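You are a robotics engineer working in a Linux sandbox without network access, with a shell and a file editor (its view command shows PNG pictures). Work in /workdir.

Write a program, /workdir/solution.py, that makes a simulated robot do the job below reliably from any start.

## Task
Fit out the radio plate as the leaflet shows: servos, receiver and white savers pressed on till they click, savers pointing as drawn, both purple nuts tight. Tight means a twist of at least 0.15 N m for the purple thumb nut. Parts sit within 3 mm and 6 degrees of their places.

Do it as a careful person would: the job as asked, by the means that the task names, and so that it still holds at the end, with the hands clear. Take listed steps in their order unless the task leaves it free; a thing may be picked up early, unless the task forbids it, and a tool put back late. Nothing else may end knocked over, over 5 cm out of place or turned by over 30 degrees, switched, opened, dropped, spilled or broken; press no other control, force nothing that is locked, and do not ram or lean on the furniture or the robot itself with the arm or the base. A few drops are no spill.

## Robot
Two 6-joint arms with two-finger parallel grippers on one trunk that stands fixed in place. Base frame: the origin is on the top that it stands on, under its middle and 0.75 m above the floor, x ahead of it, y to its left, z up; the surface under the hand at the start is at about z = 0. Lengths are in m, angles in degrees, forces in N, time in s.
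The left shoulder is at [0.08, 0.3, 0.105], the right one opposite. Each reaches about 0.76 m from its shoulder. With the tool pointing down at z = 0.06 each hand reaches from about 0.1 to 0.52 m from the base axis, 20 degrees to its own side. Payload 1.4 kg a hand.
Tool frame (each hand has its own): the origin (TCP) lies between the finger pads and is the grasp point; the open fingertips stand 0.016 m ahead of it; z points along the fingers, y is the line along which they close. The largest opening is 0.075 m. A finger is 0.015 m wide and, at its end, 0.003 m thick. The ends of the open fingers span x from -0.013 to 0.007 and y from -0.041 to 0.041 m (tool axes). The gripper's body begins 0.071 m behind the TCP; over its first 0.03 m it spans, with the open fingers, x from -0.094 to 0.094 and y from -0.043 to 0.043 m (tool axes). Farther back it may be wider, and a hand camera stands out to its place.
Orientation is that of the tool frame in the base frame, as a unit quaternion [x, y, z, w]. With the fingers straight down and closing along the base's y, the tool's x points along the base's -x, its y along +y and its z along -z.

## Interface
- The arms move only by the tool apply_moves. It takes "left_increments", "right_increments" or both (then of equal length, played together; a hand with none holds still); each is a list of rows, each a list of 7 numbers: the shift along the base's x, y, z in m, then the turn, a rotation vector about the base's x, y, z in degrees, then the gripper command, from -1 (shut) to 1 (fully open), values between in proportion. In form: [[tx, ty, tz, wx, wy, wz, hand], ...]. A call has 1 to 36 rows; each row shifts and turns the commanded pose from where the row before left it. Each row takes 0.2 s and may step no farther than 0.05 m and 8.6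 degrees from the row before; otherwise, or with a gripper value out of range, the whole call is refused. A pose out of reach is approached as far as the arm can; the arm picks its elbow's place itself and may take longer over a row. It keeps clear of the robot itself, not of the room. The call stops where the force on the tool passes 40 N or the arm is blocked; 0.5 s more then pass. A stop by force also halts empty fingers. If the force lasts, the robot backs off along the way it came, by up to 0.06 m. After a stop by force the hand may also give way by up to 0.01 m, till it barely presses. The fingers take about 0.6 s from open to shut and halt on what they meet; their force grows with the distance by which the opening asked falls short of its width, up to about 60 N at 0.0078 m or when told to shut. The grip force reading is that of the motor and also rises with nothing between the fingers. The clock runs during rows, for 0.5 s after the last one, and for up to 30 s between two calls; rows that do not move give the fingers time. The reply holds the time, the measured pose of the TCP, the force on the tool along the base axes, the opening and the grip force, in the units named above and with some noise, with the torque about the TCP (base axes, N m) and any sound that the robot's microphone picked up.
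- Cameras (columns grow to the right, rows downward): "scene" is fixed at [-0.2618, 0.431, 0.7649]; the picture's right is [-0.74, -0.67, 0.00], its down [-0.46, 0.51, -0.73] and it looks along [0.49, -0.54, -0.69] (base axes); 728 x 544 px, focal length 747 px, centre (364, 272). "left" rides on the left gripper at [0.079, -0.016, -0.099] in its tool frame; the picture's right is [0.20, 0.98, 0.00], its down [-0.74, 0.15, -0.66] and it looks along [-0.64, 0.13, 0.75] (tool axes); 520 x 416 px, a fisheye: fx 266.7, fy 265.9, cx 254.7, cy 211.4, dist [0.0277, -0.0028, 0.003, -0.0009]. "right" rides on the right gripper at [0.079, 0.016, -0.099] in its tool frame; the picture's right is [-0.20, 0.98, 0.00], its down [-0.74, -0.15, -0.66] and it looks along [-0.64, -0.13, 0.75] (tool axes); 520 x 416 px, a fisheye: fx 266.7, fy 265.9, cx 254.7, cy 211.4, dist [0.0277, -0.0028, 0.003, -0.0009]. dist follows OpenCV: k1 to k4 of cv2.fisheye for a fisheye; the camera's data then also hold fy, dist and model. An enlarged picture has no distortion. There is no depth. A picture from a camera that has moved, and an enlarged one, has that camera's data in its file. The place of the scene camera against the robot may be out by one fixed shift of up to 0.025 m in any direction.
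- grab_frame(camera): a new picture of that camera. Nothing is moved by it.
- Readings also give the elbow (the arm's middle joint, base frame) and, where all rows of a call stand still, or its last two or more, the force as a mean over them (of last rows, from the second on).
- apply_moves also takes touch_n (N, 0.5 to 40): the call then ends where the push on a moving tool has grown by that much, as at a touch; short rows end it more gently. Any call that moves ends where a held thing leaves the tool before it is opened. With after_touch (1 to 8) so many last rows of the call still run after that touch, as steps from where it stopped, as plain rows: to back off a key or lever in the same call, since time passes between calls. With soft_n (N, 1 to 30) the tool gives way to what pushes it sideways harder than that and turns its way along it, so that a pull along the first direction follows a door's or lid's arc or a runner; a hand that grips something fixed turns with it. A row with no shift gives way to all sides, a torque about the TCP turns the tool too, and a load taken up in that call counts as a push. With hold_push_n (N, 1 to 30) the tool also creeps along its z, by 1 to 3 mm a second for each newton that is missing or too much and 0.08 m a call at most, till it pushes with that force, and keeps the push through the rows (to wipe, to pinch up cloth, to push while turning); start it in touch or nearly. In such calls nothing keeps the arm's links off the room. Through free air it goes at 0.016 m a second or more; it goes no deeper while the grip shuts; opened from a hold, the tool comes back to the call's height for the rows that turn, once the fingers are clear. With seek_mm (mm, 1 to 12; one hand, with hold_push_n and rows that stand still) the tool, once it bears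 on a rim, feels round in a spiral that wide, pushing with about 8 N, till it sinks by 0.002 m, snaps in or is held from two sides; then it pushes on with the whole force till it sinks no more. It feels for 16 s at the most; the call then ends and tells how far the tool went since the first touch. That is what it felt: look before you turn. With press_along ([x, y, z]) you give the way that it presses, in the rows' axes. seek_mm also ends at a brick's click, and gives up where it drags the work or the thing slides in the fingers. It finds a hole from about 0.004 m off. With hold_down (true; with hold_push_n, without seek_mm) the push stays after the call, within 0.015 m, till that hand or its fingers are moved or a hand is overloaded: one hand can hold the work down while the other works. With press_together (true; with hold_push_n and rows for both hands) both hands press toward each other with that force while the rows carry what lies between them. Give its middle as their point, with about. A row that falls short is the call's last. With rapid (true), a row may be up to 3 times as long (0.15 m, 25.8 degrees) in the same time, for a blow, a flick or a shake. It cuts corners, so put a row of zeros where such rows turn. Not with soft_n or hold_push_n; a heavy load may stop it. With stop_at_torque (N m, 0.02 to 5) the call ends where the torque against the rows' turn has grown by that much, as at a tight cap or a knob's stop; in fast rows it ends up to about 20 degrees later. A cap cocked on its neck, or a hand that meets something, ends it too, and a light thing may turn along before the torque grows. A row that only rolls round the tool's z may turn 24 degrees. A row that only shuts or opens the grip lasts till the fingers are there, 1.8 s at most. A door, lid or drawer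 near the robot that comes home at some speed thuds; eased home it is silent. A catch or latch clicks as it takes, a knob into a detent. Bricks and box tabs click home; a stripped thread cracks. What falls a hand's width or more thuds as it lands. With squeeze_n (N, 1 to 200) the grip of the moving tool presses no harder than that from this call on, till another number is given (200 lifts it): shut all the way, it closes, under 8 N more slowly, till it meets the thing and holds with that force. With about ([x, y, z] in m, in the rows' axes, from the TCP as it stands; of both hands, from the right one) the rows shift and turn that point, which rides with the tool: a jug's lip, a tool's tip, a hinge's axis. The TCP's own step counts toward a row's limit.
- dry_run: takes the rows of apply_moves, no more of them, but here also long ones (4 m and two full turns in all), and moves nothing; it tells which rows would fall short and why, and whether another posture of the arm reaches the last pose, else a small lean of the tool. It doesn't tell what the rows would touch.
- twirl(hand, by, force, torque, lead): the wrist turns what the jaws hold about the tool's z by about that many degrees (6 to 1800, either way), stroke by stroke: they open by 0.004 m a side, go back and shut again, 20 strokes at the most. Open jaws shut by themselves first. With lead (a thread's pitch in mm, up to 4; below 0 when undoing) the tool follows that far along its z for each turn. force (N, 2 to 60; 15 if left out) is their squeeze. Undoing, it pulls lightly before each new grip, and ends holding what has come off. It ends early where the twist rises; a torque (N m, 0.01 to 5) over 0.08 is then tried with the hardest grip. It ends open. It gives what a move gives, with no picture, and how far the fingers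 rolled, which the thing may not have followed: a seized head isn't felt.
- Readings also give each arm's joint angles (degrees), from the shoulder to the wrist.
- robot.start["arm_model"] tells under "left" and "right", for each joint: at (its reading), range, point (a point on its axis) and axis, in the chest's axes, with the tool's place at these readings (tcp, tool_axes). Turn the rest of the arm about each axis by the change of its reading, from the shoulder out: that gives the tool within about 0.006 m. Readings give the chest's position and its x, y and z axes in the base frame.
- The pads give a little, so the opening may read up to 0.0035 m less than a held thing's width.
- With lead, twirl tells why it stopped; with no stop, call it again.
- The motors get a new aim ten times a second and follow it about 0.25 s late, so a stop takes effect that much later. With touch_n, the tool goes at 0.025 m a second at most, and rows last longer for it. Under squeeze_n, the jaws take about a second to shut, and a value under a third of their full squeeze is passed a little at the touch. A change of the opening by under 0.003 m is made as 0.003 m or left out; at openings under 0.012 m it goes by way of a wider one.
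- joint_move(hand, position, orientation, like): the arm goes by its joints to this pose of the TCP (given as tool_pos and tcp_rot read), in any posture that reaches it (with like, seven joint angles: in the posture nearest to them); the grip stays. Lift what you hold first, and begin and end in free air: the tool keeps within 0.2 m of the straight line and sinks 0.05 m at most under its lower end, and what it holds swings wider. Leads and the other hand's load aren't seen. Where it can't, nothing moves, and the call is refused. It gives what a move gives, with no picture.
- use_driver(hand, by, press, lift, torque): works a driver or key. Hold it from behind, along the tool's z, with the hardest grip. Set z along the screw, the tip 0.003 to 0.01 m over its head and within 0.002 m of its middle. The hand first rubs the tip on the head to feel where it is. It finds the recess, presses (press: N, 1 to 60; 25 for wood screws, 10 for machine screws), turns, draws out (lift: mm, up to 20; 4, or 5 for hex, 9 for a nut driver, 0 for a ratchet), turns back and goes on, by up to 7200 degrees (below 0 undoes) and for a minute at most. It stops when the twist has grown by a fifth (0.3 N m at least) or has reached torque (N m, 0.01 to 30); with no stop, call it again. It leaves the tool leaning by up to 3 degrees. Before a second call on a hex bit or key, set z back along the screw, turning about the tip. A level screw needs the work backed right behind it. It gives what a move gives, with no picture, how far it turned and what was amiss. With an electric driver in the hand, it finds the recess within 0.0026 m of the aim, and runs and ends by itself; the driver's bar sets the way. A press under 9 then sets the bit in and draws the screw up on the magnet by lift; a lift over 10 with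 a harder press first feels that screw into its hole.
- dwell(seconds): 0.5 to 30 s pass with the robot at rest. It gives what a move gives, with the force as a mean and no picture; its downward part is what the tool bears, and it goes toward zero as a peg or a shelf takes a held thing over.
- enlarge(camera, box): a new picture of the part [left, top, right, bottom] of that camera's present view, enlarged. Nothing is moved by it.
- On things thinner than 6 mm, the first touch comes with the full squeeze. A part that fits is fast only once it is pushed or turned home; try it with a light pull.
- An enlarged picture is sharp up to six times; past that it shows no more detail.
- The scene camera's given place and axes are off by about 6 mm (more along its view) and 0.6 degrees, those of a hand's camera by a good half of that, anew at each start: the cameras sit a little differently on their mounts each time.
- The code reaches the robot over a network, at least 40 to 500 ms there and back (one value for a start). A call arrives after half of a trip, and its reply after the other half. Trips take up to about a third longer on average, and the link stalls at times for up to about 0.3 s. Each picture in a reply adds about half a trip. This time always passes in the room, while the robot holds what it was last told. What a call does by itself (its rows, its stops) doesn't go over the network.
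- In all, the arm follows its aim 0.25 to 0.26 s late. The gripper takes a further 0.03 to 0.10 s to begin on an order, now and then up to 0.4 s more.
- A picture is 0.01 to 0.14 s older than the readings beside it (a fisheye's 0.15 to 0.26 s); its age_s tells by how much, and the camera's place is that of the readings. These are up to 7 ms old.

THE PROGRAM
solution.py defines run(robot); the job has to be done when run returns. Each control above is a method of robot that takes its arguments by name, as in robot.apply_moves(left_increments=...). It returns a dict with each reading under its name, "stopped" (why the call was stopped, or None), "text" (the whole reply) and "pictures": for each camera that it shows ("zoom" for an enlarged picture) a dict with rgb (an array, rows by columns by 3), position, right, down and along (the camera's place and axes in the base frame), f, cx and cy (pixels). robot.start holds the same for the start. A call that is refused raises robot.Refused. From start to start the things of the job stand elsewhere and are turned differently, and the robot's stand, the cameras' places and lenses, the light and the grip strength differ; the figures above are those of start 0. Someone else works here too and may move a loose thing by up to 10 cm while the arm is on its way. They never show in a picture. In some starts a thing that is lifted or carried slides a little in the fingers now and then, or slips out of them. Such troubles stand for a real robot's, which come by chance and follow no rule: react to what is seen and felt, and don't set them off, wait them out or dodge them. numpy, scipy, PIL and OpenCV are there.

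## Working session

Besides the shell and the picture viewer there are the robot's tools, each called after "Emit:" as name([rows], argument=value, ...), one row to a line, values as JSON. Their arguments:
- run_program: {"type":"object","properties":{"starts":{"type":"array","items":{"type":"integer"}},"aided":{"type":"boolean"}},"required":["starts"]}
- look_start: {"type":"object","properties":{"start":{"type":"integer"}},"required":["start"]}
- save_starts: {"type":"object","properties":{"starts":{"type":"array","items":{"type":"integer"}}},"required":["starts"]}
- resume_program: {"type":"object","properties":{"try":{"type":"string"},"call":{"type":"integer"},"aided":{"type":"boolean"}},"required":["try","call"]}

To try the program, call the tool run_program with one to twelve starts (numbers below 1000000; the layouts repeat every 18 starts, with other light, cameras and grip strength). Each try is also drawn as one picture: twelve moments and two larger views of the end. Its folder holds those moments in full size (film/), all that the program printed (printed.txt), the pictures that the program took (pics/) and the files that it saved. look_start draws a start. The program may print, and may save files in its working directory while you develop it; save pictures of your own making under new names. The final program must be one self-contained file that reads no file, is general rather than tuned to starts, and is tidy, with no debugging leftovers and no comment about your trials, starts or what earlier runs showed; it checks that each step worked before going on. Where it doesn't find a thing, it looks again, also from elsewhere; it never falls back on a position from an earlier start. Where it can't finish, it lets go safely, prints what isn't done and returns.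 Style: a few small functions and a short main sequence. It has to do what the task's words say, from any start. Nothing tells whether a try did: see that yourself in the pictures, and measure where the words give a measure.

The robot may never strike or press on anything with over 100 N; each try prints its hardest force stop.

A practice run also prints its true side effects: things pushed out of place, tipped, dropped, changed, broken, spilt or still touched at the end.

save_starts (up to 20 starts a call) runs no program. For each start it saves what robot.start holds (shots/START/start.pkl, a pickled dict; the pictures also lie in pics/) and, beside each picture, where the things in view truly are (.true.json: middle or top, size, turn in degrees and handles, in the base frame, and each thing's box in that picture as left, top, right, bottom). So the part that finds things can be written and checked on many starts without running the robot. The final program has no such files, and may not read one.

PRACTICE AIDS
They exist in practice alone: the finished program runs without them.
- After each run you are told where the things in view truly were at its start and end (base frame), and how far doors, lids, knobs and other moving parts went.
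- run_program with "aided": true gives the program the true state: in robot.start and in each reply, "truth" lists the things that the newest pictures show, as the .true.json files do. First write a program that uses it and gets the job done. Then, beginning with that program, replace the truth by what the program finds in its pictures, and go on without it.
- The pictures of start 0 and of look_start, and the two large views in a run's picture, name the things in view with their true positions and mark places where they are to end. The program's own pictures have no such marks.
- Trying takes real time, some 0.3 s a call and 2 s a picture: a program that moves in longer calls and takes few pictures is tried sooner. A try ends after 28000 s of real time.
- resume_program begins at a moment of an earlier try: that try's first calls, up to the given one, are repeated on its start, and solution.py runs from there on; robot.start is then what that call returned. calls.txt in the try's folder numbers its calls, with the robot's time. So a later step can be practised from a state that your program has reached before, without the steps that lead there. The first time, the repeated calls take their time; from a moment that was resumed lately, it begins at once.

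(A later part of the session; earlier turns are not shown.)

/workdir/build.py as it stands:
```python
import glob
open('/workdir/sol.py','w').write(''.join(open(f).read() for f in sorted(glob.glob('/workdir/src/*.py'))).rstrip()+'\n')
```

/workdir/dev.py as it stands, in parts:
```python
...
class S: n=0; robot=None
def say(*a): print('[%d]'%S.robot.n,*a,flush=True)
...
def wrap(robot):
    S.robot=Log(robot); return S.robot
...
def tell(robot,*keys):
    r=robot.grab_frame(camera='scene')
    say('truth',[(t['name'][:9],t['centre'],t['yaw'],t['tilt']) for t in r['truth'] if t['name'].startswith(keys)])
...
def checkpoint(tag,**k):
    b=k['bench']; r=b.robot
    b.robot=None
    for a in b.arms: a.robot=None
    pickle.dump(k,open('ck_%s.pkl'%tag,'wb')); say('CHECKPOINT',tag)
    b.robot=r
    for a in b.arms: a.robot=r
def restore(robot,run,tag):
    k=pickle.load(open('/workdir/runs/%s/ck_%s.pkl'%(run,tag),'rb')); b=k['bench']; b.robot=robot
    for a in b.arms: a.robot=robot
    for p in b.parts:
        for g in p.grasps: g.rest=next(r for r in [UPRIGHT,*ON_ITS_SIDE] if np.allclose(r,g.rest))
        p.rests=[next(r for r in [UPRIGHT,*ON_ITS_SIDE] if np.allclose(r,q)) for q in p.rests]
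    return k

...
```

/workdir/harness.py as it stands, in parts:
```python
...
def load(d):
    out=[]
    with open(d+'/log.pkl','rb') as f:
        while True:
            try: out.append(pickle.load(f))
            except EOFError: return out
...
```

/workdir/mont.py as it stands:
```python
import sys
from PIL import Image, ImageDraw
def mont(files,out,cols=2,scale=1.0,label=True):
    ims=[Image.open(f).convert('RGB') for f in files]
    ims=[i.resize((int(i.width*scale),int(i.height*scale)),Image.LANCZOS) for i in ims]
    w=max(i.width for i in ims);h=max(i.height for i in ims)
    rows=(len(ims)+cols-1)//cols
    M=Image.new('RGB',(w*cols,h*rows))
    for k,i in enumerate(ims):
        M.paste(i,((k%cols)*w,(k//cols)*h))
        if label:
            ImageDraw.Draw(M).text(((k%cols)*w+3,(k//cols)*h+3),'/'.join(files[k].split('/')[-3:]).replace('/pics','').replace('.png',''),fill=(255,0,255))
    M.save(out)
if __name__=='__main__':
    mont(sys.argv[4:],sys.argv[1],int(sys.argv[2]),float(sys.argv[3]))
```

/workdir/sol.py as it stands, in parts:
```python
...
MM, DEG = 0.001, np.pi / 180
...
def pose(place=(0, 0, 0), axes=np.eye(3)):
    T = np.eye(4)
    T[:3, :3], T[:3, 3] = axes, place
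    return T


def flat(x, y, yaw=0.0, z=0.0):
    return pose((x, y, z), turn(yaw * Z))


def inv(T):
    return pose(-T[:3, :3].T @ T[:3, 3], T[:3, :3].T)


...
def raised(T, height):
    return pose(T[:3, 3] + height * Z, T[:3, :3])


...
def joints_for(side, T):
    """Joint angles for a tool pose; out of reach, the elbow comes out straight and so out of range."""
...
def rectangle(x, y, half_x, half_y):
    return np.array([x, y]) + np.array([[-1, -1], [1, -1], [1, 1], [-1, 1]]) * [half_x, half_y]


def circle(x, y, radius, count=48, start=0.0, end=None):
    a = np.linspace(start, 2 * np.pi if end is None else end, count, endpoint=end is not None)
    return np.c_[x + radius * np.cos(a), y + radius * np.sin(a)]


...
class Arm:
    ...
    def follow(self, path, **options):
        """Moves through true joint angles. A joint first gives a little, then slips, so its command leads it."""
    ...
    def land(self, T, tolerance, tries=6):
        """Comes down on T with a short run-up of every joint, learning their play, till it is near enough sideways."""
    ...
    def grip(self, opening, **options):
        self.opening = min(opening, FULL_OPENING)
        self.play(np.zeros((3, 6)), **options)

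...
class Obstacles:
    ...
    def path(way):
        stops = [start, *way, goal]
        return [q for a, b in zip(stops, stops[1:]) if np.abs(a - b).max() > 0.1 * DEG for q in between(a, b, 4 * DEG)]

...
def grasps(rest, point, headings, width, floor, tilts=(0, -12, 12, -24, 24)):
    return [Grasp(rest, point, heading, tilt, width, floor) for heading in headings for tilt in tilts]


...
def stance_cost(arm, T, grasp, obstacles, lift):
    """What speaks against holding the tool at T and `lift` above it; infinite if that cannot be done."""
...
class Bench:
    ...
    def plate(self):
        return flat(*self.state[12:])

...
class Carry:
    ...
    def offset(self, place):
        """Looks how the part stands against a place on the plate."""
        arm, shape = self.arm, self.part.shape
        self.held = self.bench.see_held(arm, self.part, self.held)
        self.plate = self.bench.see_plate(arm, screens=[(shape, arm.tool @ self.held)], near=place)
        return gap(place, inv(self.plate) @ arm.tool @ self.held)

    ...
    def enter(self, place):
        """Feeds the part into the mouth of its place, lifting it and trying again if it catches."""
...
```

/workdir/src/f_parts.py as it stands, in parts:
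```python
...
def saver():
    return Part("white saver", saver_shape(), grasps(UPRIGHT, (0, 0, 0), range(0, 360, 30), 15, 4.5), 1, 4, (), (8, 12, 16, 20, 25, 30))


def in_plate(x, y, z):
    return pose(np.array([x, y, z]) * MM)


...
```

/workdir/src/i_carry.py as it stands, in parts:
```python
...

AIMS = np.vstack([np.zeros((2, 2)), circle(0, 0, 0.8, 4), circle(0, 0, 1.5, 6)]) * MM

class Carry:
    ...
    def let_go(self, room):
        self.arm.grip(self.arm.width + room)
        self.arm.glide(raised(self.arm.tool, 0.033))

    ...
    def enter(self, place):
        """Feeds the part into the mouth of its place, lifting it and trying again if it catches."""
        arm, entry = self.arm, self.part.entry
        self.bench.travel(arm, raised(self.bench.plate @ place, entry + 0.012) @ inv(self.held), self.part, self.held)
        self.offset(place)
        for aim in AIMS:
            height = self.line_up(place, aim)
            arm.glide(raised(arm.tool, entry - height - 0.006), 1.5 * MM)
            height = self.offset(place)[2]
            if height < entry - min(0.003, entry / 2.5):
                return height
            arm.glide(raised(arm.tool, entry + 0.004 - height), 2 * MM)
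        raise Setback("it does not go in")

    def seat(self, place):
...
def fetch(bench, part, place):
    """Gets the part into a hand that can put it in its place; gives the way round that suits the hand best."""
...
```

```bash
cd /workdir && grep -v see_ runs/025_start12/printed.txt | cut -c1-150 | head -70; ls runs/025_start12/ov | head -30 | tr '\n' ' '
```

```text
[11] W 0.0135
[11] CHECKPOINT saver-74
[14] OFF white sa [ 2.8 -3.4 13.8  0.4 -0.8 -0.8] F [0.9, 0.0, 1.5]
[19] OFF white sa [ 1.7  0.9  8.2 -0.5  0.2 -0.2] F [1.6, 0.0, 1.7]
[22] OFF white sa [ 0.2  0.3  6.8  0.1  0.1 -0.1] F [0.5, -0.5, 1.6]
[25] OFF white sa [ 0.1  0.   2.5  0.4  0.3 -0. ] F [0.2, 2.8, 8.5]
[29] OFF white sa [ 0.4  0.4  7.6 -0.1  0.1 -0.2] F [1.1, -0.4, 2.1]
[32] OFF white sa [-0.   0.1  2.5  0.2  0.2 -0.1] F [-0.6, 1.4, 7.1]
[40] OFF white sa [ 1.1  1.   6.7  0.1 -0.  -0.3] F [0.6, 0.1, 1.5]
[45] OFF white sa [ 1.5  0.8  7.   0.2  0.3 -0.1] F [0.0, 0.2, 2.0]
[51] OFF white sa [ 0.8  0.5  7.5  0.  -0.  -0.1] F [0.5, -1.0, 2.1]
[54] OFF white sa [-0.1  0.2  2.5  0.4  0.3 -0. ] F [-1.2, 1.2, 7.3]
[60] OFF white sa [ 0.7  1.8  6.7  0.   0.1 -0.3] F [1.4, -0.5, 2.3]
[64] OFF white sa [ 0.7  1.8  7.5 -0.2 -0.  -0.2] F [1.4, 0.2, 1.9]
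[67] OFF white sa [ 0.5  1.   6.9  0.3  0.2 -0.2] F [0.4, -0.2, 2.0]
[70] OFF white sa [-0.2  0.3  2.5  0.4  0.4  0.2] F [-1.1, 0.6, 7.4]
[77] OFF white sa [ 0.2  0.8  6.1  0.1  0.2 -0.3] F [0.9, -0.1, 1.2]
[80] OFF white sa [-0.5  1.1  6.4  0.2  0.   0.2] F [0.1, -0.4, 1.7]
[85] OFF white sa [-0.1  0.6  7.6  0.1 -0.2  0.1] F [0.4, -0.7, 2.3]
[88] OFF white sa [-0.1  0.2  2.4  0.4  0.   0.4] F [-0.2, 1.7, 8.1]
[94] OFF white sa [ 0.4 -1.   7.2  0.   0.2  0.2] F [0.6, -0.3, 2.0]
[97] OFF white sa [ 0.2 -0.1  2.5  0.5  0.3  0.2] F [0.3, 0.3, 6.6]
[101] OFF white sa [ 2.5  0.7  7.1 -0.4  0.  -0.1] F [0.6, 0.5, 1.9]
[105] OFF white sa [ 2.1 -0.1  8.  -0.1  0.   0. ] F [1.2, -0.3, 1.3]
[108] OFF white sa [ 3.2 -0.1  5.6  0.5 -0.2  0.2] F [-0.4, 2.3, 10.5]
[113] OFF white sa [ 1.2  1.7  6.6  0.1 -0.  -0.2] F [0.9, 0.4, 1.8]
[116] OFF white sa [ 1.3  1.8  5.7  1.  -0.  -0.1] F [0.9, 4.4, 11.2]
[120] OFF white sa [-0.   1.2  7.1 -0.4  0.2  0.1] F [0.3, -0.4, 2.0]
[123] OFF white sa [0.3 0.9 4.8 0.3 0.1 0.3] F [0.8, 1.5, 9.5]
[128] OFF white sa [-0.3  0.3  7.3  0.2 -0.1  0.1] F [0.0, 0.1, 1.7]
[131] OFF white sa [-0.8  0.1  7.  -0.2  0.4 -0.1] F [0.4, -0.3, 1.6]
[134] OFF white sa [-0.1  0.2  2.5  0.4  0.   0.4] F [-0.6, 2.3, 8.1]
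[138] OFF white sa [-0.3 -0.5  7.1  0.2  0.1  0. ] F [1.0, -0.4, 1.4]
[142] OFF white sa [-0.1 -0.6  7.3  0.2  0.2  0.2] F [0.7, -0.7, 1.5]
[150] OFF white sa [-1.4 -1.7  7.   0.1  0.5  0. ] F [-0.1, -0.6, 2.1]
[153] OFF white sa [-2.1 -1.9  5.5  0.8  0.5  0.1] F [-0.4, 2.5, 10.9]
[162] OFF white sa [-0.4 -1.6  7.4 -0.1  0.5  0.2] F [1.1, -0.5, 2.2]
[170] OFF white sa [ 0.6 -2.7  5.6 -0.1  0.4  0.2] F [0.2, -0.8, 3.0]
[178] OFF white sa [ 1.  -3.7  5.5  0.2  0.2  0.3] F [0.7, -1.5, 4.4]
[186] OFF white sa [-0.1 -5.6  5.6  0.3  0.4  0.2] F [-0.8, -0.3, 6.6]
[189] OFF white sa [-0.1 -5.6  5.5  1.2  0.6  0.2] F [-0.8, 2.7, 14.4]
Traceback (most recent call last):
  File "solution.py", line 10, in run
    c.seat(place); c.let_go(.008); part.place=place; tell(robot,'white','radio','blue','red')
    ~~~~~~^^^^^^^
  File "/workdir/sol.py", line 1008, in seat
    height = self.enter(place)
  File "/workdir/sol.py", line 1004, in enter
    raise Setback("it does not go in")
sol.Setback: it does not go in
0005_see_loose.jpg 0011_see_held.jpg 0013_see_held.jpg 0014_see_plate.jpg 0018_see_held.jpg 0019_see_plate.jpg 0021_see_held.jpg 0022_see_plate.jpg 0024_see_held.jpg 0025_see_plate.jpg 0028_see_held.jpg 0029_see_plate.jpg 0031_see_held.jpg 0032_see_plate.jpg 0039_see_held.jpg 0040_see_plate.jpg 0044_see_held.jpg 0045_see_plate.jpg 0050_see_held.jpg 0051_see_plate.jpg 0053_see_held.jpg 0054_see_plate.jpg 0059_see_held.jpg 0060_see_plate.jpg 0063_see_held.jpg 0064_see_plate.jpg 0066_see_held.jpg 0067_see_plate.jpg 0069_see_held.jpg 0070_see_plate.jpg 
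```

```bash
cd /workdir && sed -i 's/15, 4.5), 1, 4, ()/15, 4.5), 1, 5.5, ()/' src/f_parts.py && sed -i 's/np.zeros((2, 2)), circle(0, 0, 0.8, 4)/np.zeros((4, 2)), circle(0, 0, 0.8, 4)/; s/entry - min(0.003, entry \/ 2.5)/entry - min(0.003, entry \/ 3)/' src/i_carry.py && python3 build.py && sed -n 344,347p runs/025_start12/calls.txt | cut -c1-100
cat > solution.py <<'E'
import sys; sys.path.insert(0,'/workdir')
from dev import *
def run(robot):
    robot=wrap(robot); k=restore(robot,'025_start12','saver-74'); bench,c,place=k['bench'],k['c'],k['place']
    for p in bench.parts[7:]: p.entry=.0055; p.pushes=(8,12,16,20,25,30)
    c.seat(place); c.let_go(.008); c.part.place=place; tell(robot,'white','radio','blue','red')
    part=bench.parts[8]
    c,place=fetch(bench,part,in_plate(-30,-10,56)); say('W',c.arm.width); checkpoint('saver2',bench=bench,c=c,place=place)
    c.seat(place); c.let_go(.008); part.place=place; tell(robot,'white','radio','blue','red'); checkpoint('savers',bench=bench)
E
```

```text
344 652.7 s apply_moves
345 652.7 s enlarge
346 659.5 s apply_moves
347 659.5 s enlarge
```

Emit:
resume_program(try="025_start12", call=345, aided=true)

```text
start 12: the program ran to its end; ended at 762 s after 73 calls; force stops 0; side effects: none; picture: runs/026_start12/film.png
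truly, at the start (base frame, m): radio plate middle [0.187, -0.089, 0.045], turned -114.0 degrees; orange battery pack middle [0.329, -0.06, 0.015], turned 92.0 degrees; yellow battery bar middle [0.343, -0.348, 0.004], turned -99.0 degrees; blue servo middle [0.325, -0.135, 0.01], turned 28.0 degrees; white servo saver middle [0.42, -0.322, 0.006], turned 78.0 degrees; red servo middle [0.32, 0.078, 0.01], turned 41.0 degrees; white servo saver middle [0.182, 0.067, 0.006], turned -138.0 degrees; green receiver middle [0.36, -0.235, 0.009], turned 0.0 degrees; purple thumb nut middle [0.338, 0.006, 0.008], turned 51.0 degrees; purple thumb nut middle [0.489, -0.354, 0.008], turned 131.0 degrees; intake trumpet middle [0.409, 0.273, 0.021], turned -90.0 degrees; intake trumpet middle [0.405, 0.325, 0.021], turned -90.0 degrees; intake trumpet middle [0.405, 0.221, 0.021], turned -90.0 degrees; brass thumb nut middle [0.47, 0.31, 0.008], turned -90.0 degrees; cylinder head middle [0.324, 0.25, 0.017], turned -90.0 degrees; brass thumb nut middle [0.47, 0.245, 0.008], turned -90.0 degrees
truly, at the end (base frame, m): radio plate middle [0.187, -0.089, 0.045], turned -114.0 degrees; orange battery pack middle [0.161, -0.15, 0.058], turned -114.0 degrees; yellow battery bar middle [0.161, -0.149, 0.076], turned -114.0 degrees; blue servo middle [0.217, -0.021, 0.038], turned -114.0 degrees; white servo saver middle [0.2, -0.014, 0.062], turned -114.0 degrees; red servo middle [0.199, -0.062, 0.038], turned -114.0 degrees; white servo saver middle [0.183, -0.054, 0.062], turned -114.0 degrees; green receiver middle [0.182, -0.102, 0.052], turned -114.0 degrees; purple thumb nut middle [0.193, -0.164, 0.09], turned 60.0 degrees; intake trumpet middle [0.409, 0.273, 0.021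], turned -90.0 degrees; intake trumpet middle [0.405, 0.325, 0.021], turned -90.0 degrees; intake trumpet middle [0.405, 0.221, 0.021], turned -90.0 degrees; brass thumb nut middle [0.47, 0.31, 0.008], turned -90.0 degrees; cylinder head middle [0.324, 0.25, 0.017], turned -90.0 degrees; brass thumb nut middle [0.47, 0.245, 0.008], turned -90.0 degrees; intake trumpet middle [0.409, 0.169, 0.021], turned -90.0 degrees
  -0.5 -0.   0.3] 1.1s
[36] see_plate score 0.82/169 (array([0.5, 0.9, 0.3, 0.7, 0.2, 0. ]), array([ 199.9,  -90.8, -114.8]), array([-0.7,  0.4, -0.4, -1.5,  2. ,  3.4])) 1.2s
[36] OFF white sa [-0.1 -0.1  1.6  1.   2.1  0.2] F [0.1, 0.1, 2.0]
[39] truth [('radio pla', [0.187, -0.089, 0.045], -114.0, 0), ('blue serv', [0.217, -0.021, 0.038], -114.0, 0), ('white ser', [0.2, -0.014, 0.062], -114.0, 0), ('red servo', [0.199, -0.062, 0.038], -114.0, 0), ('white ser', [0.182, 0.067, 0.006], -138.0, 0)]
[41] see_loose score 0.75/220 [15.9 -0.3  2.2  0.   0.  -1.6] 1.0s
[47] see_held score 0.62/190 [ 2.3  0.1  1.9 -0.6 -0.1 -0.6] 0.9s
[47] W 0.0135
[47] CHECKPOINT saver2
[49] see_held score 0.70/189 [ 0.1 -0.1 -0.2  0.3 -0.6 -0.1] 1.0s
[50] see_plate score 0.76/248 (array([ 1.6, -0.4,  0.5, -0. ,  0.2,  0.1]), array([ 200. ,  -90.8, -114.9]), array([-0.7,  0.4, -0.4, -1.5,  2. ,  3.5])) 1.0s
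[50] OFF white sa [ 1.3 -1.3 14.4  0.6 -0.2 -0.2] F [-0.5, -0.1, 1.4]
[53] see_held score 0.70/188 [-0.  -0.   0.   0.   0.   0.1] 0.9s
[54] see_plate score 0.77/228 (array([-0.3,  0.5,  0.8,  0. ,  0.3,  0.3]), array([ 200.5,  -91.1, -115. ]), array([-0.9,  0.4, -0.4, -1.5,  2. ,  3.5])) 0.9s
[54] OFF white sa [ 0.5  1.6  8.7  0.2 -0.1 -0.2] F [0.5, -1.2, 1.7]
[57] see_held score 0.71/188 [ 0.  -0.  -0.   0.1  0.  -0. ] 0.9s
[58] see_plate score 0.79/229 (array([ 0.1,  0.8,  0.4, -0. ,  0.2,  0.3]), array([ 202.2,  -92.2, -115.5]), array([-1.3,  0.4, -0.4, -1.5,  2. ,  3.5])) 0.9s
[58] OFF white sa [ 0.9  0.2 10.2 -0.   0.1  0.2] F [0.4, -0.3, 1.3]
[60] see_held score 0.69/188 [-0.1 -0.   0.1 -0.   0.1  0.1] 0.9s
[61] see_plate score 0.76/223 (array([-0.2,  0.7,  0.4,  0. ,  0.3,  0.2]), array([ 204. ,  -93.3, -115.9]), array([-1.8,  0.4, -0.4, -1.5,  2. ,  3.5])) 0.9s
[61] OFF white sa [ 0.6 -0.1  2.   0.2  0.2  0.1] F [0.6, 0.8, 6.7]
[62] press 8
[64] press 12
[66] press 16
[67]   >> apply_moves heard: snap
[69] see_held score 0.70/188 [ 0.  -0.  -0.1  0.2 -0.2  0.1] 1.0s
[70] see_plate score 0.77/219 (array([-0.1,  0.3,  1. ,  0.1,  0.3,  0.2]), array([ 204.6,  -93.7, -116.1]), array([-2. ,  0.4, -0.4, -1.5,  2. ,  3.5])) 0.9s
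[70] OFF white sa [-0.1 -0.1  1.   0.6  2.5  0.1] F [0.3, 0.7, 1.4]
[73] truth [('radio pla', [0.187, -0.089, 0.045], -114.0, 0), ('blue serv', [0.217, -0.021, 0.038], -114.0, 0), ('white ser', [0.2, -0.014, 0.062], -114.0, 0), ('red servo', [0.199, -0.062, 0.038], -114.0, 0), ('white ser', [0.183, -0.054, 0.062], -114.0, 0)]
[73] CHECKPOINT savers
```

```bash
cd /workdir && cat > tmp/maps.py <<'E'
import json,glob,cv2,numpy as np
from PIL import Image
tiles=[]
col={'radio':(60,60,60),'orange':(255,130,0),'yellow':(220,200,0),'blue':(0,60,255),'red':(255,0,0),'green':(0,150,0),'purple':(150,0,200),'white':(0,200,200)}
for s in range(18):
    th={}
    for f in glob.glob(f'shots/{s}/pics/*.true.json'):
        for t in json.load(open(f))['things']: th[(t['name'],tuple(t['centre']))]=t
    img=np.full((230,400,3),255,np.uint8)
    P=lambda x,y:(int(200-y*300),int(200-x*300))
    cv2.circle(img,P(0,0),15,(0,0,0),1)
    for y in(.3,-.3): cv2.circle(img,P(.06,y),14,(0,0,0),1); cv2.circle(img,P(.06,y),int(.47*300),(200,200,200),1)
    for t in th.values():
        c=col.get(t['name'].split()[0],(170,170,170)); a=np.radians(t['yaw']); R=np.array([[np.cos(a),-np.sin(a)],[np.sin(a),np.cos(a)]])
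        h=np.array(t['size'][:2])/2 if t['tilt']<45 else np.array([.022,.022])
        q=np.array([P(*(R@(h*k)+t['centre'][:2])) for k in([1,1],[1,-1],[-1,-1],[-1,1])]); cv2.fillConvexPoly(img,q,c)
        if t['name'].startswith('radio'): cv2.circle(img,P(*(R@[.07,0]+t['centre'][:2])),4,(255,130,0),-1)
    n=sum(t['name'].split()[0] in col for t in th.values())
    cv2.putText(img,f'{s} ({n})',(3,15),0,.5,(0,0,0),1); cv2.rectangle(img,(0,0),(399,229),(0,0,0),1); tiles.append(img)
Image.fromarray(np.vstack([np.hstack(tiles[i:i+3]) for i in range(0,18,3)])).save('tmp/maps.png')
E
./py tmp/maps.py && python3 mont.py tmp/sc1.png 3 0.62 shots/{0,1,2,3,4,5,6,7,8}/pics/000_scene.png && python3 mont.py tmp/sc2.png 3 0.62 shots/{9,10,11,12,13,14,15,16,17}/pics/000_scene.png
```

```text
(no output)
```

View /workdir/tmp/maps.png

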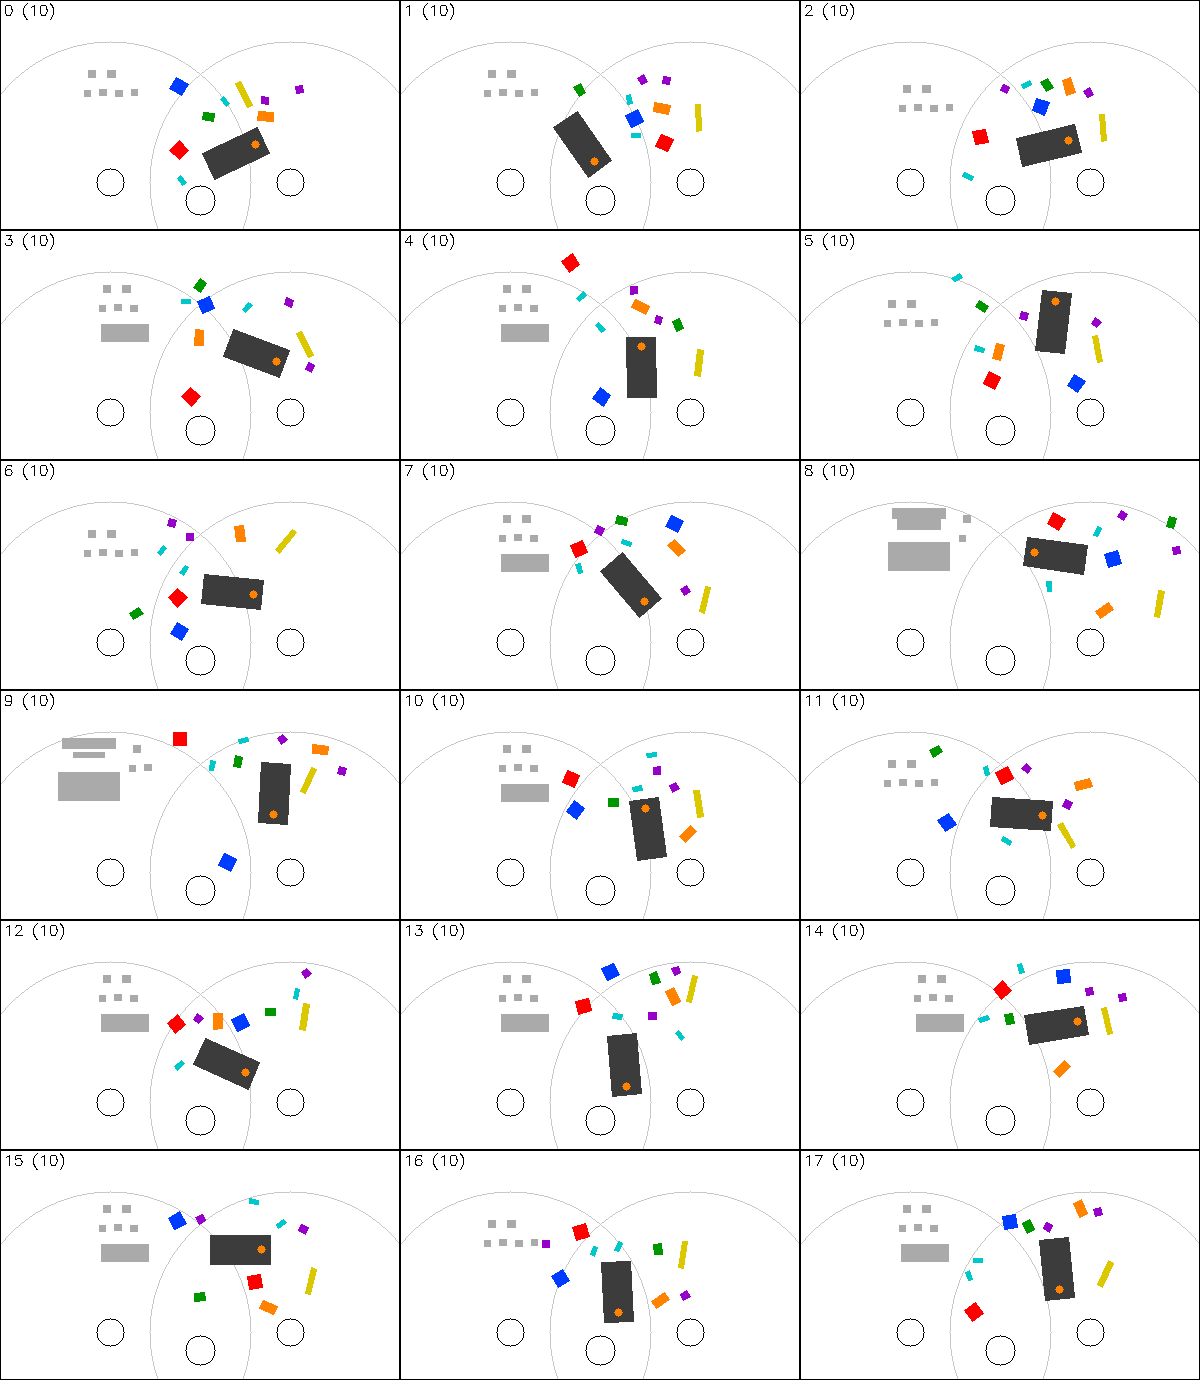

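View /workdir/tmp/sc1.png

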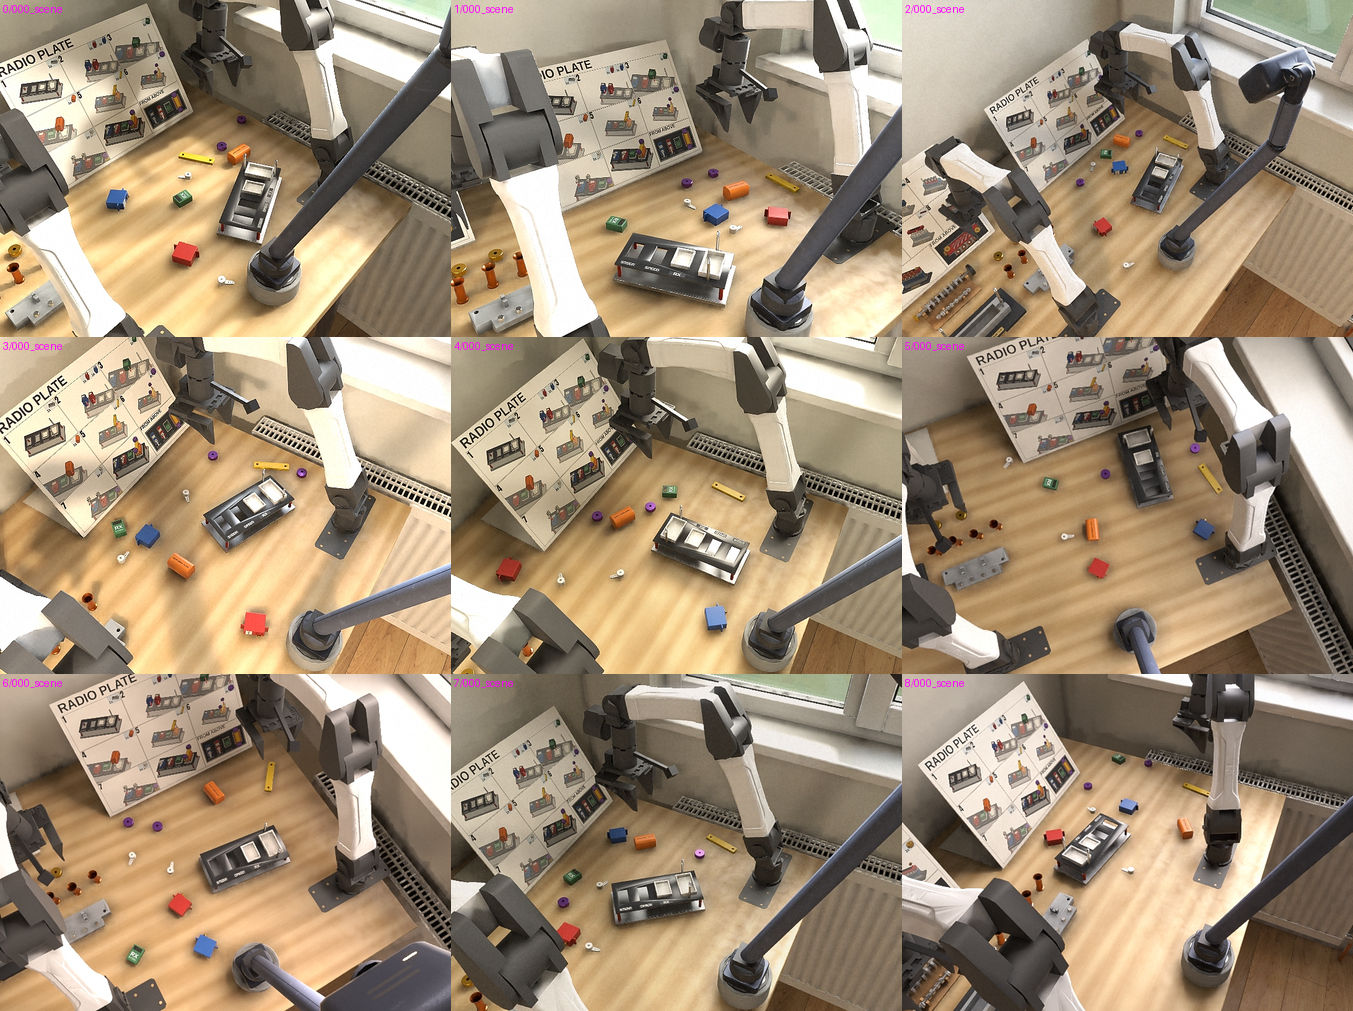

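View /workdir/tmp/sc2.png

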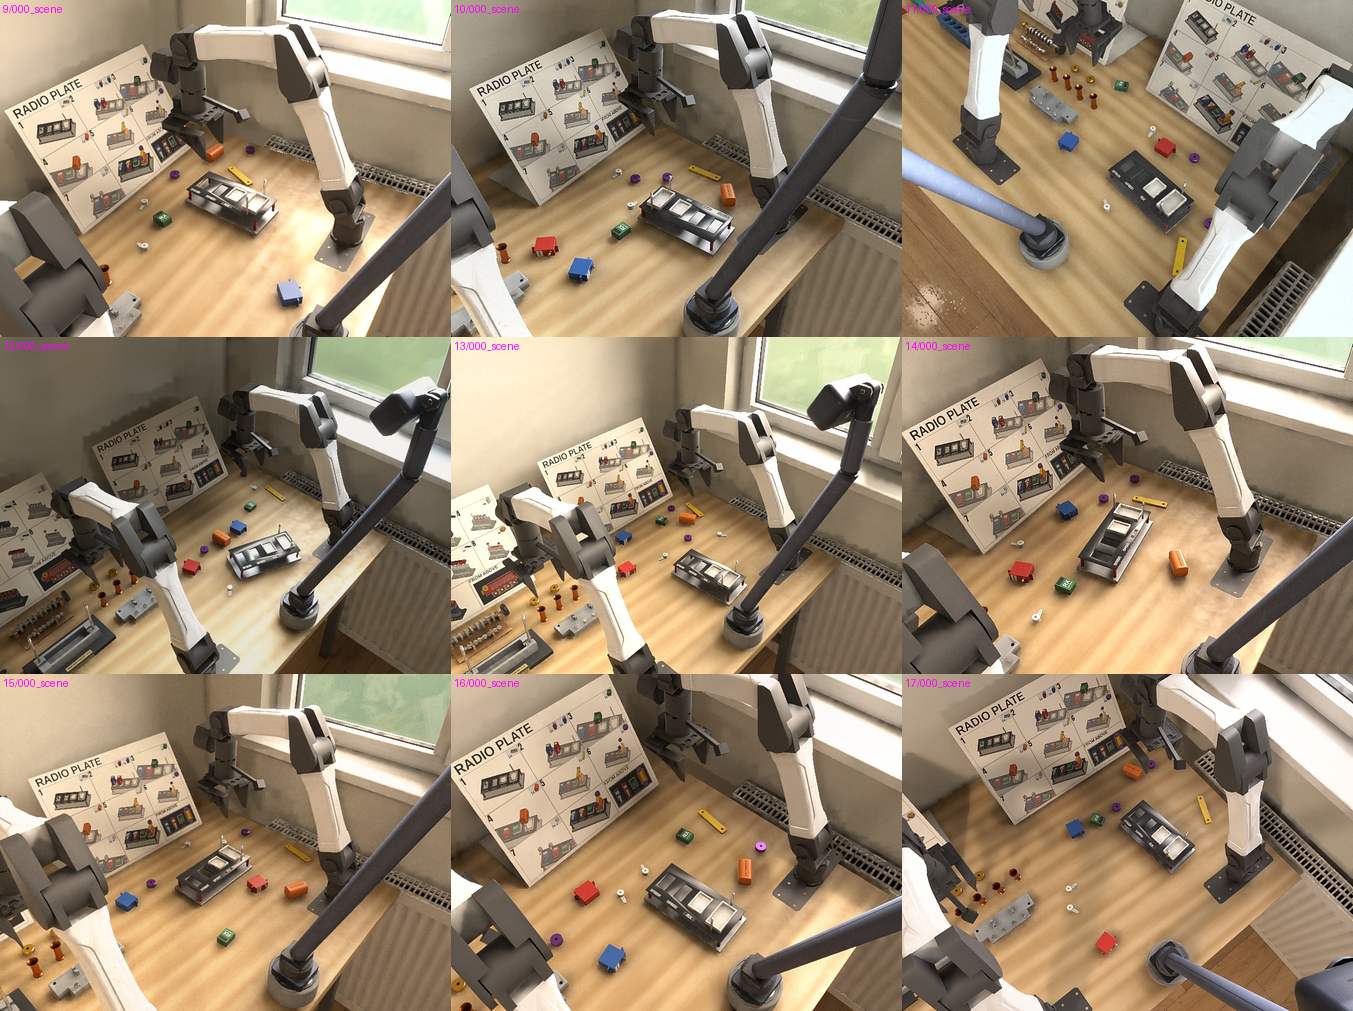

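```bash
cd /workdir && cut -c1-170 runs/024_start12/printed.txt | grep -v see_ | head -50; grep -n "def run" -A14 runs/023_start12/solution.py
```

```text
[1] stroke M 0.06 F [1.7, 1.1, -1.4] 0.024 15.2 j6 93.6 lead -0.7
[6] stroke M 0.05 F [1.7, 1.6, -1.3] 0.024 13.8 j6 92.9 lead -0.5
[11] stroke M 0.08 F [1.9, 2.5, -0.8] 0.024 14.5 j6 92.9 lead -0.5
[16] stroke M 0.08 F [2.2, 2.2, -1.9] 0.0246 9.0 j6 92.7 lead -0.6
[21] stroke M 0.11 F [2.7, 2.1, -3.5] 0.0246 10.7 j6 93.1 lead -0.5
[26] stroke M 0.23 F [1.7, 1.7, -1.8] 0.024 15.0 j6 91.6 lead -1.7
[31] stroke M 0.12 F [1.6, 2.2, 0.5] 0.024 13.5 j6 92.3 lead -1.2
[36] stroke M 0.07 F [1.0, 2.1, 1.2] 0.024 14.5 j6 92.5 lead -0.9
[41]   >> apply_moves stopped in row 31 (right hand): the held thing left the tool; the commanded pose is now the measured one
[42] stroke M -0.03 F [-0.3, -0.3, 0.9] 0.0 7.7 j6 80.0 lead 0.0
[43] truth [('radio pla', [0.187, -0.089, 0.045], -114.0, 0), ('purple th', [0.193, -0.164, 0.087], -130.0, 0), ('purple th', [0.489, -0.354, 0.008], 131.0, 0)]
[48] hard M 0.0 F [0.5, 1.2, 4.5] 0.024 54.2 j6 -99.0 lead -0.4
[48] CHECKPOINT tight
[49] truth [('radio pla', [0.187, -0.089, 0.045], -114.0, 0), ('purple th', [0.193, -0.164, 0.087], -130.0, 0), ('purple th', [0.489, -0.354, 0.008], 131.0, 0)]
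[50] step M 0.27 F [0.3, -0.2, 3.3] 0.024 53.3 j6 -98.0 lead 0.6
[51] step M 0.35 F [0.4, -1.6, 5.0] 0.024 53.4 j6 -95.6 lead 3.0
[52] truth [('radio pla', [0.187, -0.089, 0.045], -114.0, 0), ('purple th', [0.193, -0.164, 0.087], -133.0, 0), ('purple th', [0.489, -0.354, 0.008], 131.0, 0)]
[53] step M 0.34 F [0.2, -0.2, 3.1] 0.024 53.7 j6 -92.7 lead 5.8
[54] step M 0.4 F [1.0, -1.7, 2.7] 0.024 53.8 j6 -89.6 lead 9.1
[55] truth [('radio pla', [0.187, -0.089, 0.045], -114.0, 0), ('purple th', [0.193, -0.164, 0.087], -139.0, 0), ('purple th', [0.489, -0.354, 0.008], 131.0, 0)]
[56] step M 0.35 F [-0.7, -2.0, 5.2] 0.024 53.8 j6 -87.1 lead 11.6
[57] step M 0.39 F [-0.8, 0.5, 3.0] 0.024 53.8 j6 -84.3 lead 14.3
[58] truth [('radio pla', [0.187, -0.089, 0.045], -114.0, 0), ('purple th', [0.193, -0.164, 0.087], -143.0, 0), ('purple th', [0.489, -0.354, 0.008], 131.0, 0)]
[59] step M 0.35 F [-0.8, -0.5, 3.3] 0.024 53.9 j6 -81.3 lead 17.4
[60] step M 0.22 F [-0.8, 1.9, 4.4] 0.024 53.6 j6 -78.1 lead 20.6
[61] truth [('radio pla', [0.187, -0.089, 0.045], -114.0, 0), ('purple th', [0.193, -0.164, 0.087], -149.0, 0), ('purple th', [0.489, -0.354, 0.008], 131.0, 0)]
[62] step M 0.31 F [-1.5, 0.5, 3.6] 0.024 53.8 j6 -75.7 lead 23.2
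[63] step M 0.25 F [-1.8, -0.2, 3.9] 0.024 53.2 j6 -72.1 lead 27.0
[64] truth [('radio pla', [0.187, -0.089, 0.045], -114.0, 0), ('purple th', [0.193, -0.164, 0.087], -155.0, 0), ('purple th', [0.489, -0.354, 0.008], 131.0, 0)]
[65] step M 0.26 F [0.1, 0.1, 3.8] 0.024 53.1 j6 -69.5 lead 29.8
[66] step M 0.29 F [0.3, 0.4, 4.1] 0.024 53.1 j6 -67.3 lead 32.4
[67] truth [('radio pla', [0.187, -0.089, 0.045], -114.0, 0), ('purple th', [0.193, -0.164, 0.087], -161.0, 0), ('purple th', [0.489, -0.354, 0.008], 131.0, 0)]
[68] step M 0.35 F [-0.3, 0.3, 4.7] 0.024 53.4 j6 -65.3 lead 34.6
[69] step M 0.44 F [-1.4, 0.8, 3.1] 0.024 53.9 j6 -63.0 lead 37.3
[70] truth [('radio pla', [0.187, -0.089, 0.045], -114.0, 0), ('purple th', [0.193, -0.164, 0.087], -165.0, 0), ('purple th', [0.489, -0.354, 0.008], 131.0, 0)]
3:def run(robot):
4-    robot=wrap(robot); k=restore(robot,'021_start12','purple'); bench,j=k['bench'],k['j']; arm=j.arm; arm.relax()
5-    j.put(); arm.relax(); part=j.part; part.place=j.goal; obstacles=bench.obstacles(part)
6-    def hold(a,z=1.5): return bench.plate@j.goal@flat(0,0,-a*DEG,z*MM)@j.grasp.pose
7-    ok=[a for a in range(-240,241,7) if np.isfinite(stance_cost(arm,hold(a),j.grasp,obstacles,.012)) and abs(arm.reaches(hold(a))[5])<102*DEG and abs(arm.reaches(hold(a))[5]-arm.joints[5]-a*DEG)<1]
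8-    say(ok, [round(arm.reaches(hold(a))[5]/DEG) for a in ok[::5]])
9-    def st(tag): r=arm.reply; say(tag,'M',r['right_moment'],'F',r['right_contact_force'],r['right_width'],r['right_finger_force'],'j6 %.1f'%r['right_joint angles'][6],r['t'])
10-    arm.follow([joints_for('right',hold(a,4)) for a in ok if a>0]); st('first'); total=ok[-1]
11-    for i in range(16):
12-        arm.grip(.038); arm.follow([joints_for('right',hold(a)) for a in ok[::-1]]); 
13-        bench.see_plate(arm,near=j.goal); arm.land(hold(ok[0]),1.5*MM,3); arm.grip(0,squeeze_n=14); st('grip')
14-        done=not arm.follow([joints_for('right',hold(a)) for a in ok],stop_at_torque=.12); st('stroke'); total+=ok[-1]-ok[0]
15-        if i%3==2 or done: tell(robot,'purple','radio')
16-        if done: break
17-    say('total',total); checkpoint('seated',bench=bench,j=j,ok=ok)
```

```bash
cd /workdir && cat > src/j_nuts.py <<'E'
# ---------------------------------------------------------------- the nuts

def stroke_for(bench, arm, part):
    """The longest run of tool poses on the plate, 8 degrees apart, by which the arm can turn a nut clockwise."""
    grasp, obstacles, longest, run, roll = part.grasps[0], bench.obstacles(part), [], [], -np.inf
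    for angle in range(0, 600, 8):
        T = part.place @ flat(0, 0, -angle * DEG, 1.5 * MM) @ grasp.pose
        free = stance_cost(arm, bench.plate @ T, grasp, obstacles, 0.02) < 4
        roll, last_roll = joints_for(arm.side, bench.plate @ T)[5], roll
        run = [] if not free else run + [T] if roll > last_roll else [T]
        longest = max(longest, run, key=len)
    return longest
E
python3 build.py; tail -2 runs/026_start12/calls.txt
cat > solution.py <<'E'
import sys; sys.path.insert(0,'/workdir')
from dev import *
def run(robot):
    robot=wrap(robot); k=restore(robot,'026_start12','savers'); bench=k['bench']; arm=bench.arms[0]
    A,B=bench.parts[5:7]
    for p in bench.parts: p.pushes=(6,)
    def st(tag): r=arm.reply; say(tag,'M',r['right_moment'][2],'F',r['right_contact_force'],r['right_width'],r['right_finger_force'],'j6 %.1f'%r['right_joint angles'][6],r['t'])
    c,place=fetch(bench,B,in_plate(66,-35,80.5)); B.place=in_plate(66,-35,80.5); S=stroke_for(bench,arm,B); B.place=None; say(len(S))
    place=B.place=S[0]@inv(B.grasps[0].pose)@pose(-1.5*MM*Z); B.place=None
    c.enter(place); B.place=place; checkpoint('nut2',bench=bench,c=c)
    arm.follow([joints_for('right',raised(bench.plate@T,.002)) for T in S],stop_at_torque=.25); st('first'); c.offset(place)
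    for i in range(3):
        arm.grip(.038); arm.follow([joints_for('right',bench.plate@T) for T in S[::-1]]); arm.land(bench.plate@S[0],1.5*MM,3); arm.grip(0)
        c.held=inv(S[0])@place; c.offset(place)
        arm.follow([joints_for('right',bench.plate@T) for T in S],stop_at_torque=.25); st('stroke'); tell(robot,'purple','yellow')
    c.let_go(.014); checkpoint('both',bench=bench,c=c)
E
```

```text
417 762.1 s apply_moves
418 762.2 s grab_frame
```

Emit:
resume_program(try="026_start12", call=418, aided=true)

```text
start 12: the program ran to its end; ended at 871 s after 61 calls; force stops 0; side effects: none; picture: runs/027_start12/film.png
truly, at the start (base frame, m): radio plate middle [0.187, -0.089, 0.045], turned -114.0 degrees; orange battery pack middle [0.329, -0.06, 0.015], turned 92.0 degrees; yellow battery bar middle [0.343, -0.348, 0.004], turned -99.0 degrees; blue servo middle [0.325, -0.135, 0.01], turned 28.0 degrees; white servo saver middle [0.42, -0.322, 0.006], turned 78.0 degrees; red servo middle [0.32, 0.078, 0.01], turned 41.0 degrees; white servo saver middle [0.182, 0.067, 0.006], turned -138.0 degrees; green receiver middle [0.36, -0.235, 0.009], turned 0.0 degrees; purple thumb nut middle [0.338, 0.006, 0.008], turned 51.0 degrees; purple thumb nut middle [0.489, -0.354, 0.008], turned 131.0 degrees; intake trumpet middle [0.409, 0.273, 0.021], turned -90.0 degrees; intake trumpet middle [0.405, 0.325, 0.021], turned -90.0 degrees; intake trumpet middle [0.405, 0.221, 0.021], turned -90.0 degrees; brass thumb nut middle [0.47, 0.31, 0.008], turned -90.0 degrees; cylinder head middle [0.324, 0.25, 0.017], turned -90.0 degrees; brass thumb nut middle [0.47, 0.245, 0.008], turned -90.0 degrees
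truly, at the end (base frame, m): radio plate middle [0.187, -0.088, 0.045], turned -114.0 degrees; orange battery pack middle [0.16, -0.149, 0.058], turned -115.0 degrees; yellow battery bar middle [0.159, -0.148, 0.076], turned -114.0 degrees; blue servo middle [0.217, -0.021, 0.038], turned -115.0 degrees; white servo saver middle [0.201, -0.013, 0.062], turned -115.0 degrees; red servo middle [0.199, -0.061, 0.038], turned -115.0 degrees; white servo saver middle [0.182, -0.054, 0.062], turned -114.0 degrees; green receiver middle [0.181, -0.101, 0.052], turned -115.0 degrees; purple thumb nut middle [0.191, -0.163, 0.09], turned 60.0 degrees; purple thumb nut middle [0.127, -0.134, 0.091], turned 63.0 degrees; intake trumpet middle [0.409, 0.273, 0.021], turned -90.0 degrees; intake trumpet middle [0.405, 0.325, 0.021], turned -90.0 degrees; intake trumpet middle [0.405, 0.221, 0.021], turned -90.0 degrees; brass thumb nut middle [0.47, 0.31, 0.008], turned -90.0 degrees; cylinder head middle [0.324, 0.25, 0.017], turned -90.0 degrees; brass thumb nut middle [0.47, 0.245, 0.008], turned -90.0 degrees
.6,  0.4, -0.4, -1.5,  2. ,  3.5])) 0.9s
[25] OFF purple n [ 3.  -0.1  5.8  0.1 -0.6  0. ] F [2.0, -0.1, 8.4]
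[25] CHECKPOINT nut2
[26]   >> apply_moves stopped in row 3 (right hand): the torque grew by the amount asked; the commanded pose is now the measured one
[27] first M 0.0 F [0.8, -0.3, 0.5] 0.0238 55.1 j6 -5.3 803.7
[28] see_held score 0.60/141 [-0.5 -0.   0.9 -0.6 -0.4  0. ] 0.9s
[29] see_plate score 0.61/184 (array([ 0.4, -1.7, -0. , -0.4, -0.2,  0. ]), array([ 220.6, -104.1, -120.4]), array([-6.3,  0.4, -0.4, -1.5,  2. ,  3.4])) 1.2s
[29] OFF purple n [ 0.4  0.2  5.6 -0.1  0.2  5.6] F [0.8, -0.3, 0.5]
[35] see_held score 0.65/141 [-0.7 -0.1 -5.6  0.5  0.1  0.2] 0.9s
[36] see_plate score 0.68/247 (array([-0.8, -0.3,  0.9,  0.2, -0. ,  0.2]), array([ 219.5, -103.4, -120.1]), array([-6. ,  0.4, -0.4, -1.5,  2. ,  3.4])) 1.0s
[36] OFF purple n [ 0.1  0.3  5.3 -0.1 -0.2 -0.5] F [-0.6, -1.9, 3.3]
[37]   >> apply_moves stopped in row 4 (right hand): the torque grew by the amount asked; the commanded pose is now the measured one
[38] stroke M -0.01 F [-0.5, -0.3, 0.1] 0.0235 55.2 j6 -104.1 824.0
[39] truth [('yellow ba', [0.16, -0.149, 0.076], -114.0, 0), ('purple th', [0.193, -0.164, 0.09], 60.0, 0), ('purple th', [0.129, -0.135, 0.092], -180.0, 0)]
[41]   >> apply_moves right hand out of reach, approached as far as the arm can: row 3 (row 3: joint 6 at its end (1 is at the shoulder); short by 0.001 m and 7.0 degrees)
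[45] see_held score 0.70/141 [-0.8 -0.  -6.5  0.3  0.  -0.1] 1.0s
[46] see_plate score 0.70/249 (array([-0.5, -0.1,  1.1,  0.7,  0.2,  0. ]), array([ 218.5, -102.9, -119.8]), array([-5.8,  0.4, -0.4, -1.5,  2. ,  3.4])) 1.0s
[46] OFF purple n [-0.4  0.1  5.4  0.6 -0.2 -0.3] F [-0.2, -1.3, 3.1]
[48] stroke M 0.09 F [0.5, 1.6, -3.4] 0.0235 54.4 j6 105.8 841.7
[49] truth [('yellow ba', [0.16, -0.149, 0.076], -114.0, 0), ('purple th', [0.192, -0.163, 0.09], 60.0, 0), ('purple th', [0.128, -0.135, 0.092], -58.0, 0)]
[55] see_held score 0.68/142 [-0.6  0.  -6.4  0.3  0.3 -0.1] 1.0s
[56] see_plate score 0.70/249 (array([-0.8,  0.2,  0.7,  0.1, -0.1,  0. ]), array([ 218. , -102.6, -119.7]), array([-5.6,  0.4, -0.4, -1.5,  2. ,  3.4])) 1.2s
[56] OFF purple n [-0.2  1.2  5.6  0.3  0.4 -0.1] F [1.1, -1.8, 2.8]
[58] stroke M 0.06 F [1.4, 2.0, -2.6] 0.0235 55.3 j6 106.1 867.2
[59] truth [('yellow ba', [0.159, -0.148, 0.076], -114.0, 0), ('purple th', [0.191, -0.163, 0.09], 59.0, 0), ('purple th', [0.128, -0.134, 0.091], 63.0, 0)]
[61] CHECKPOINT both
```

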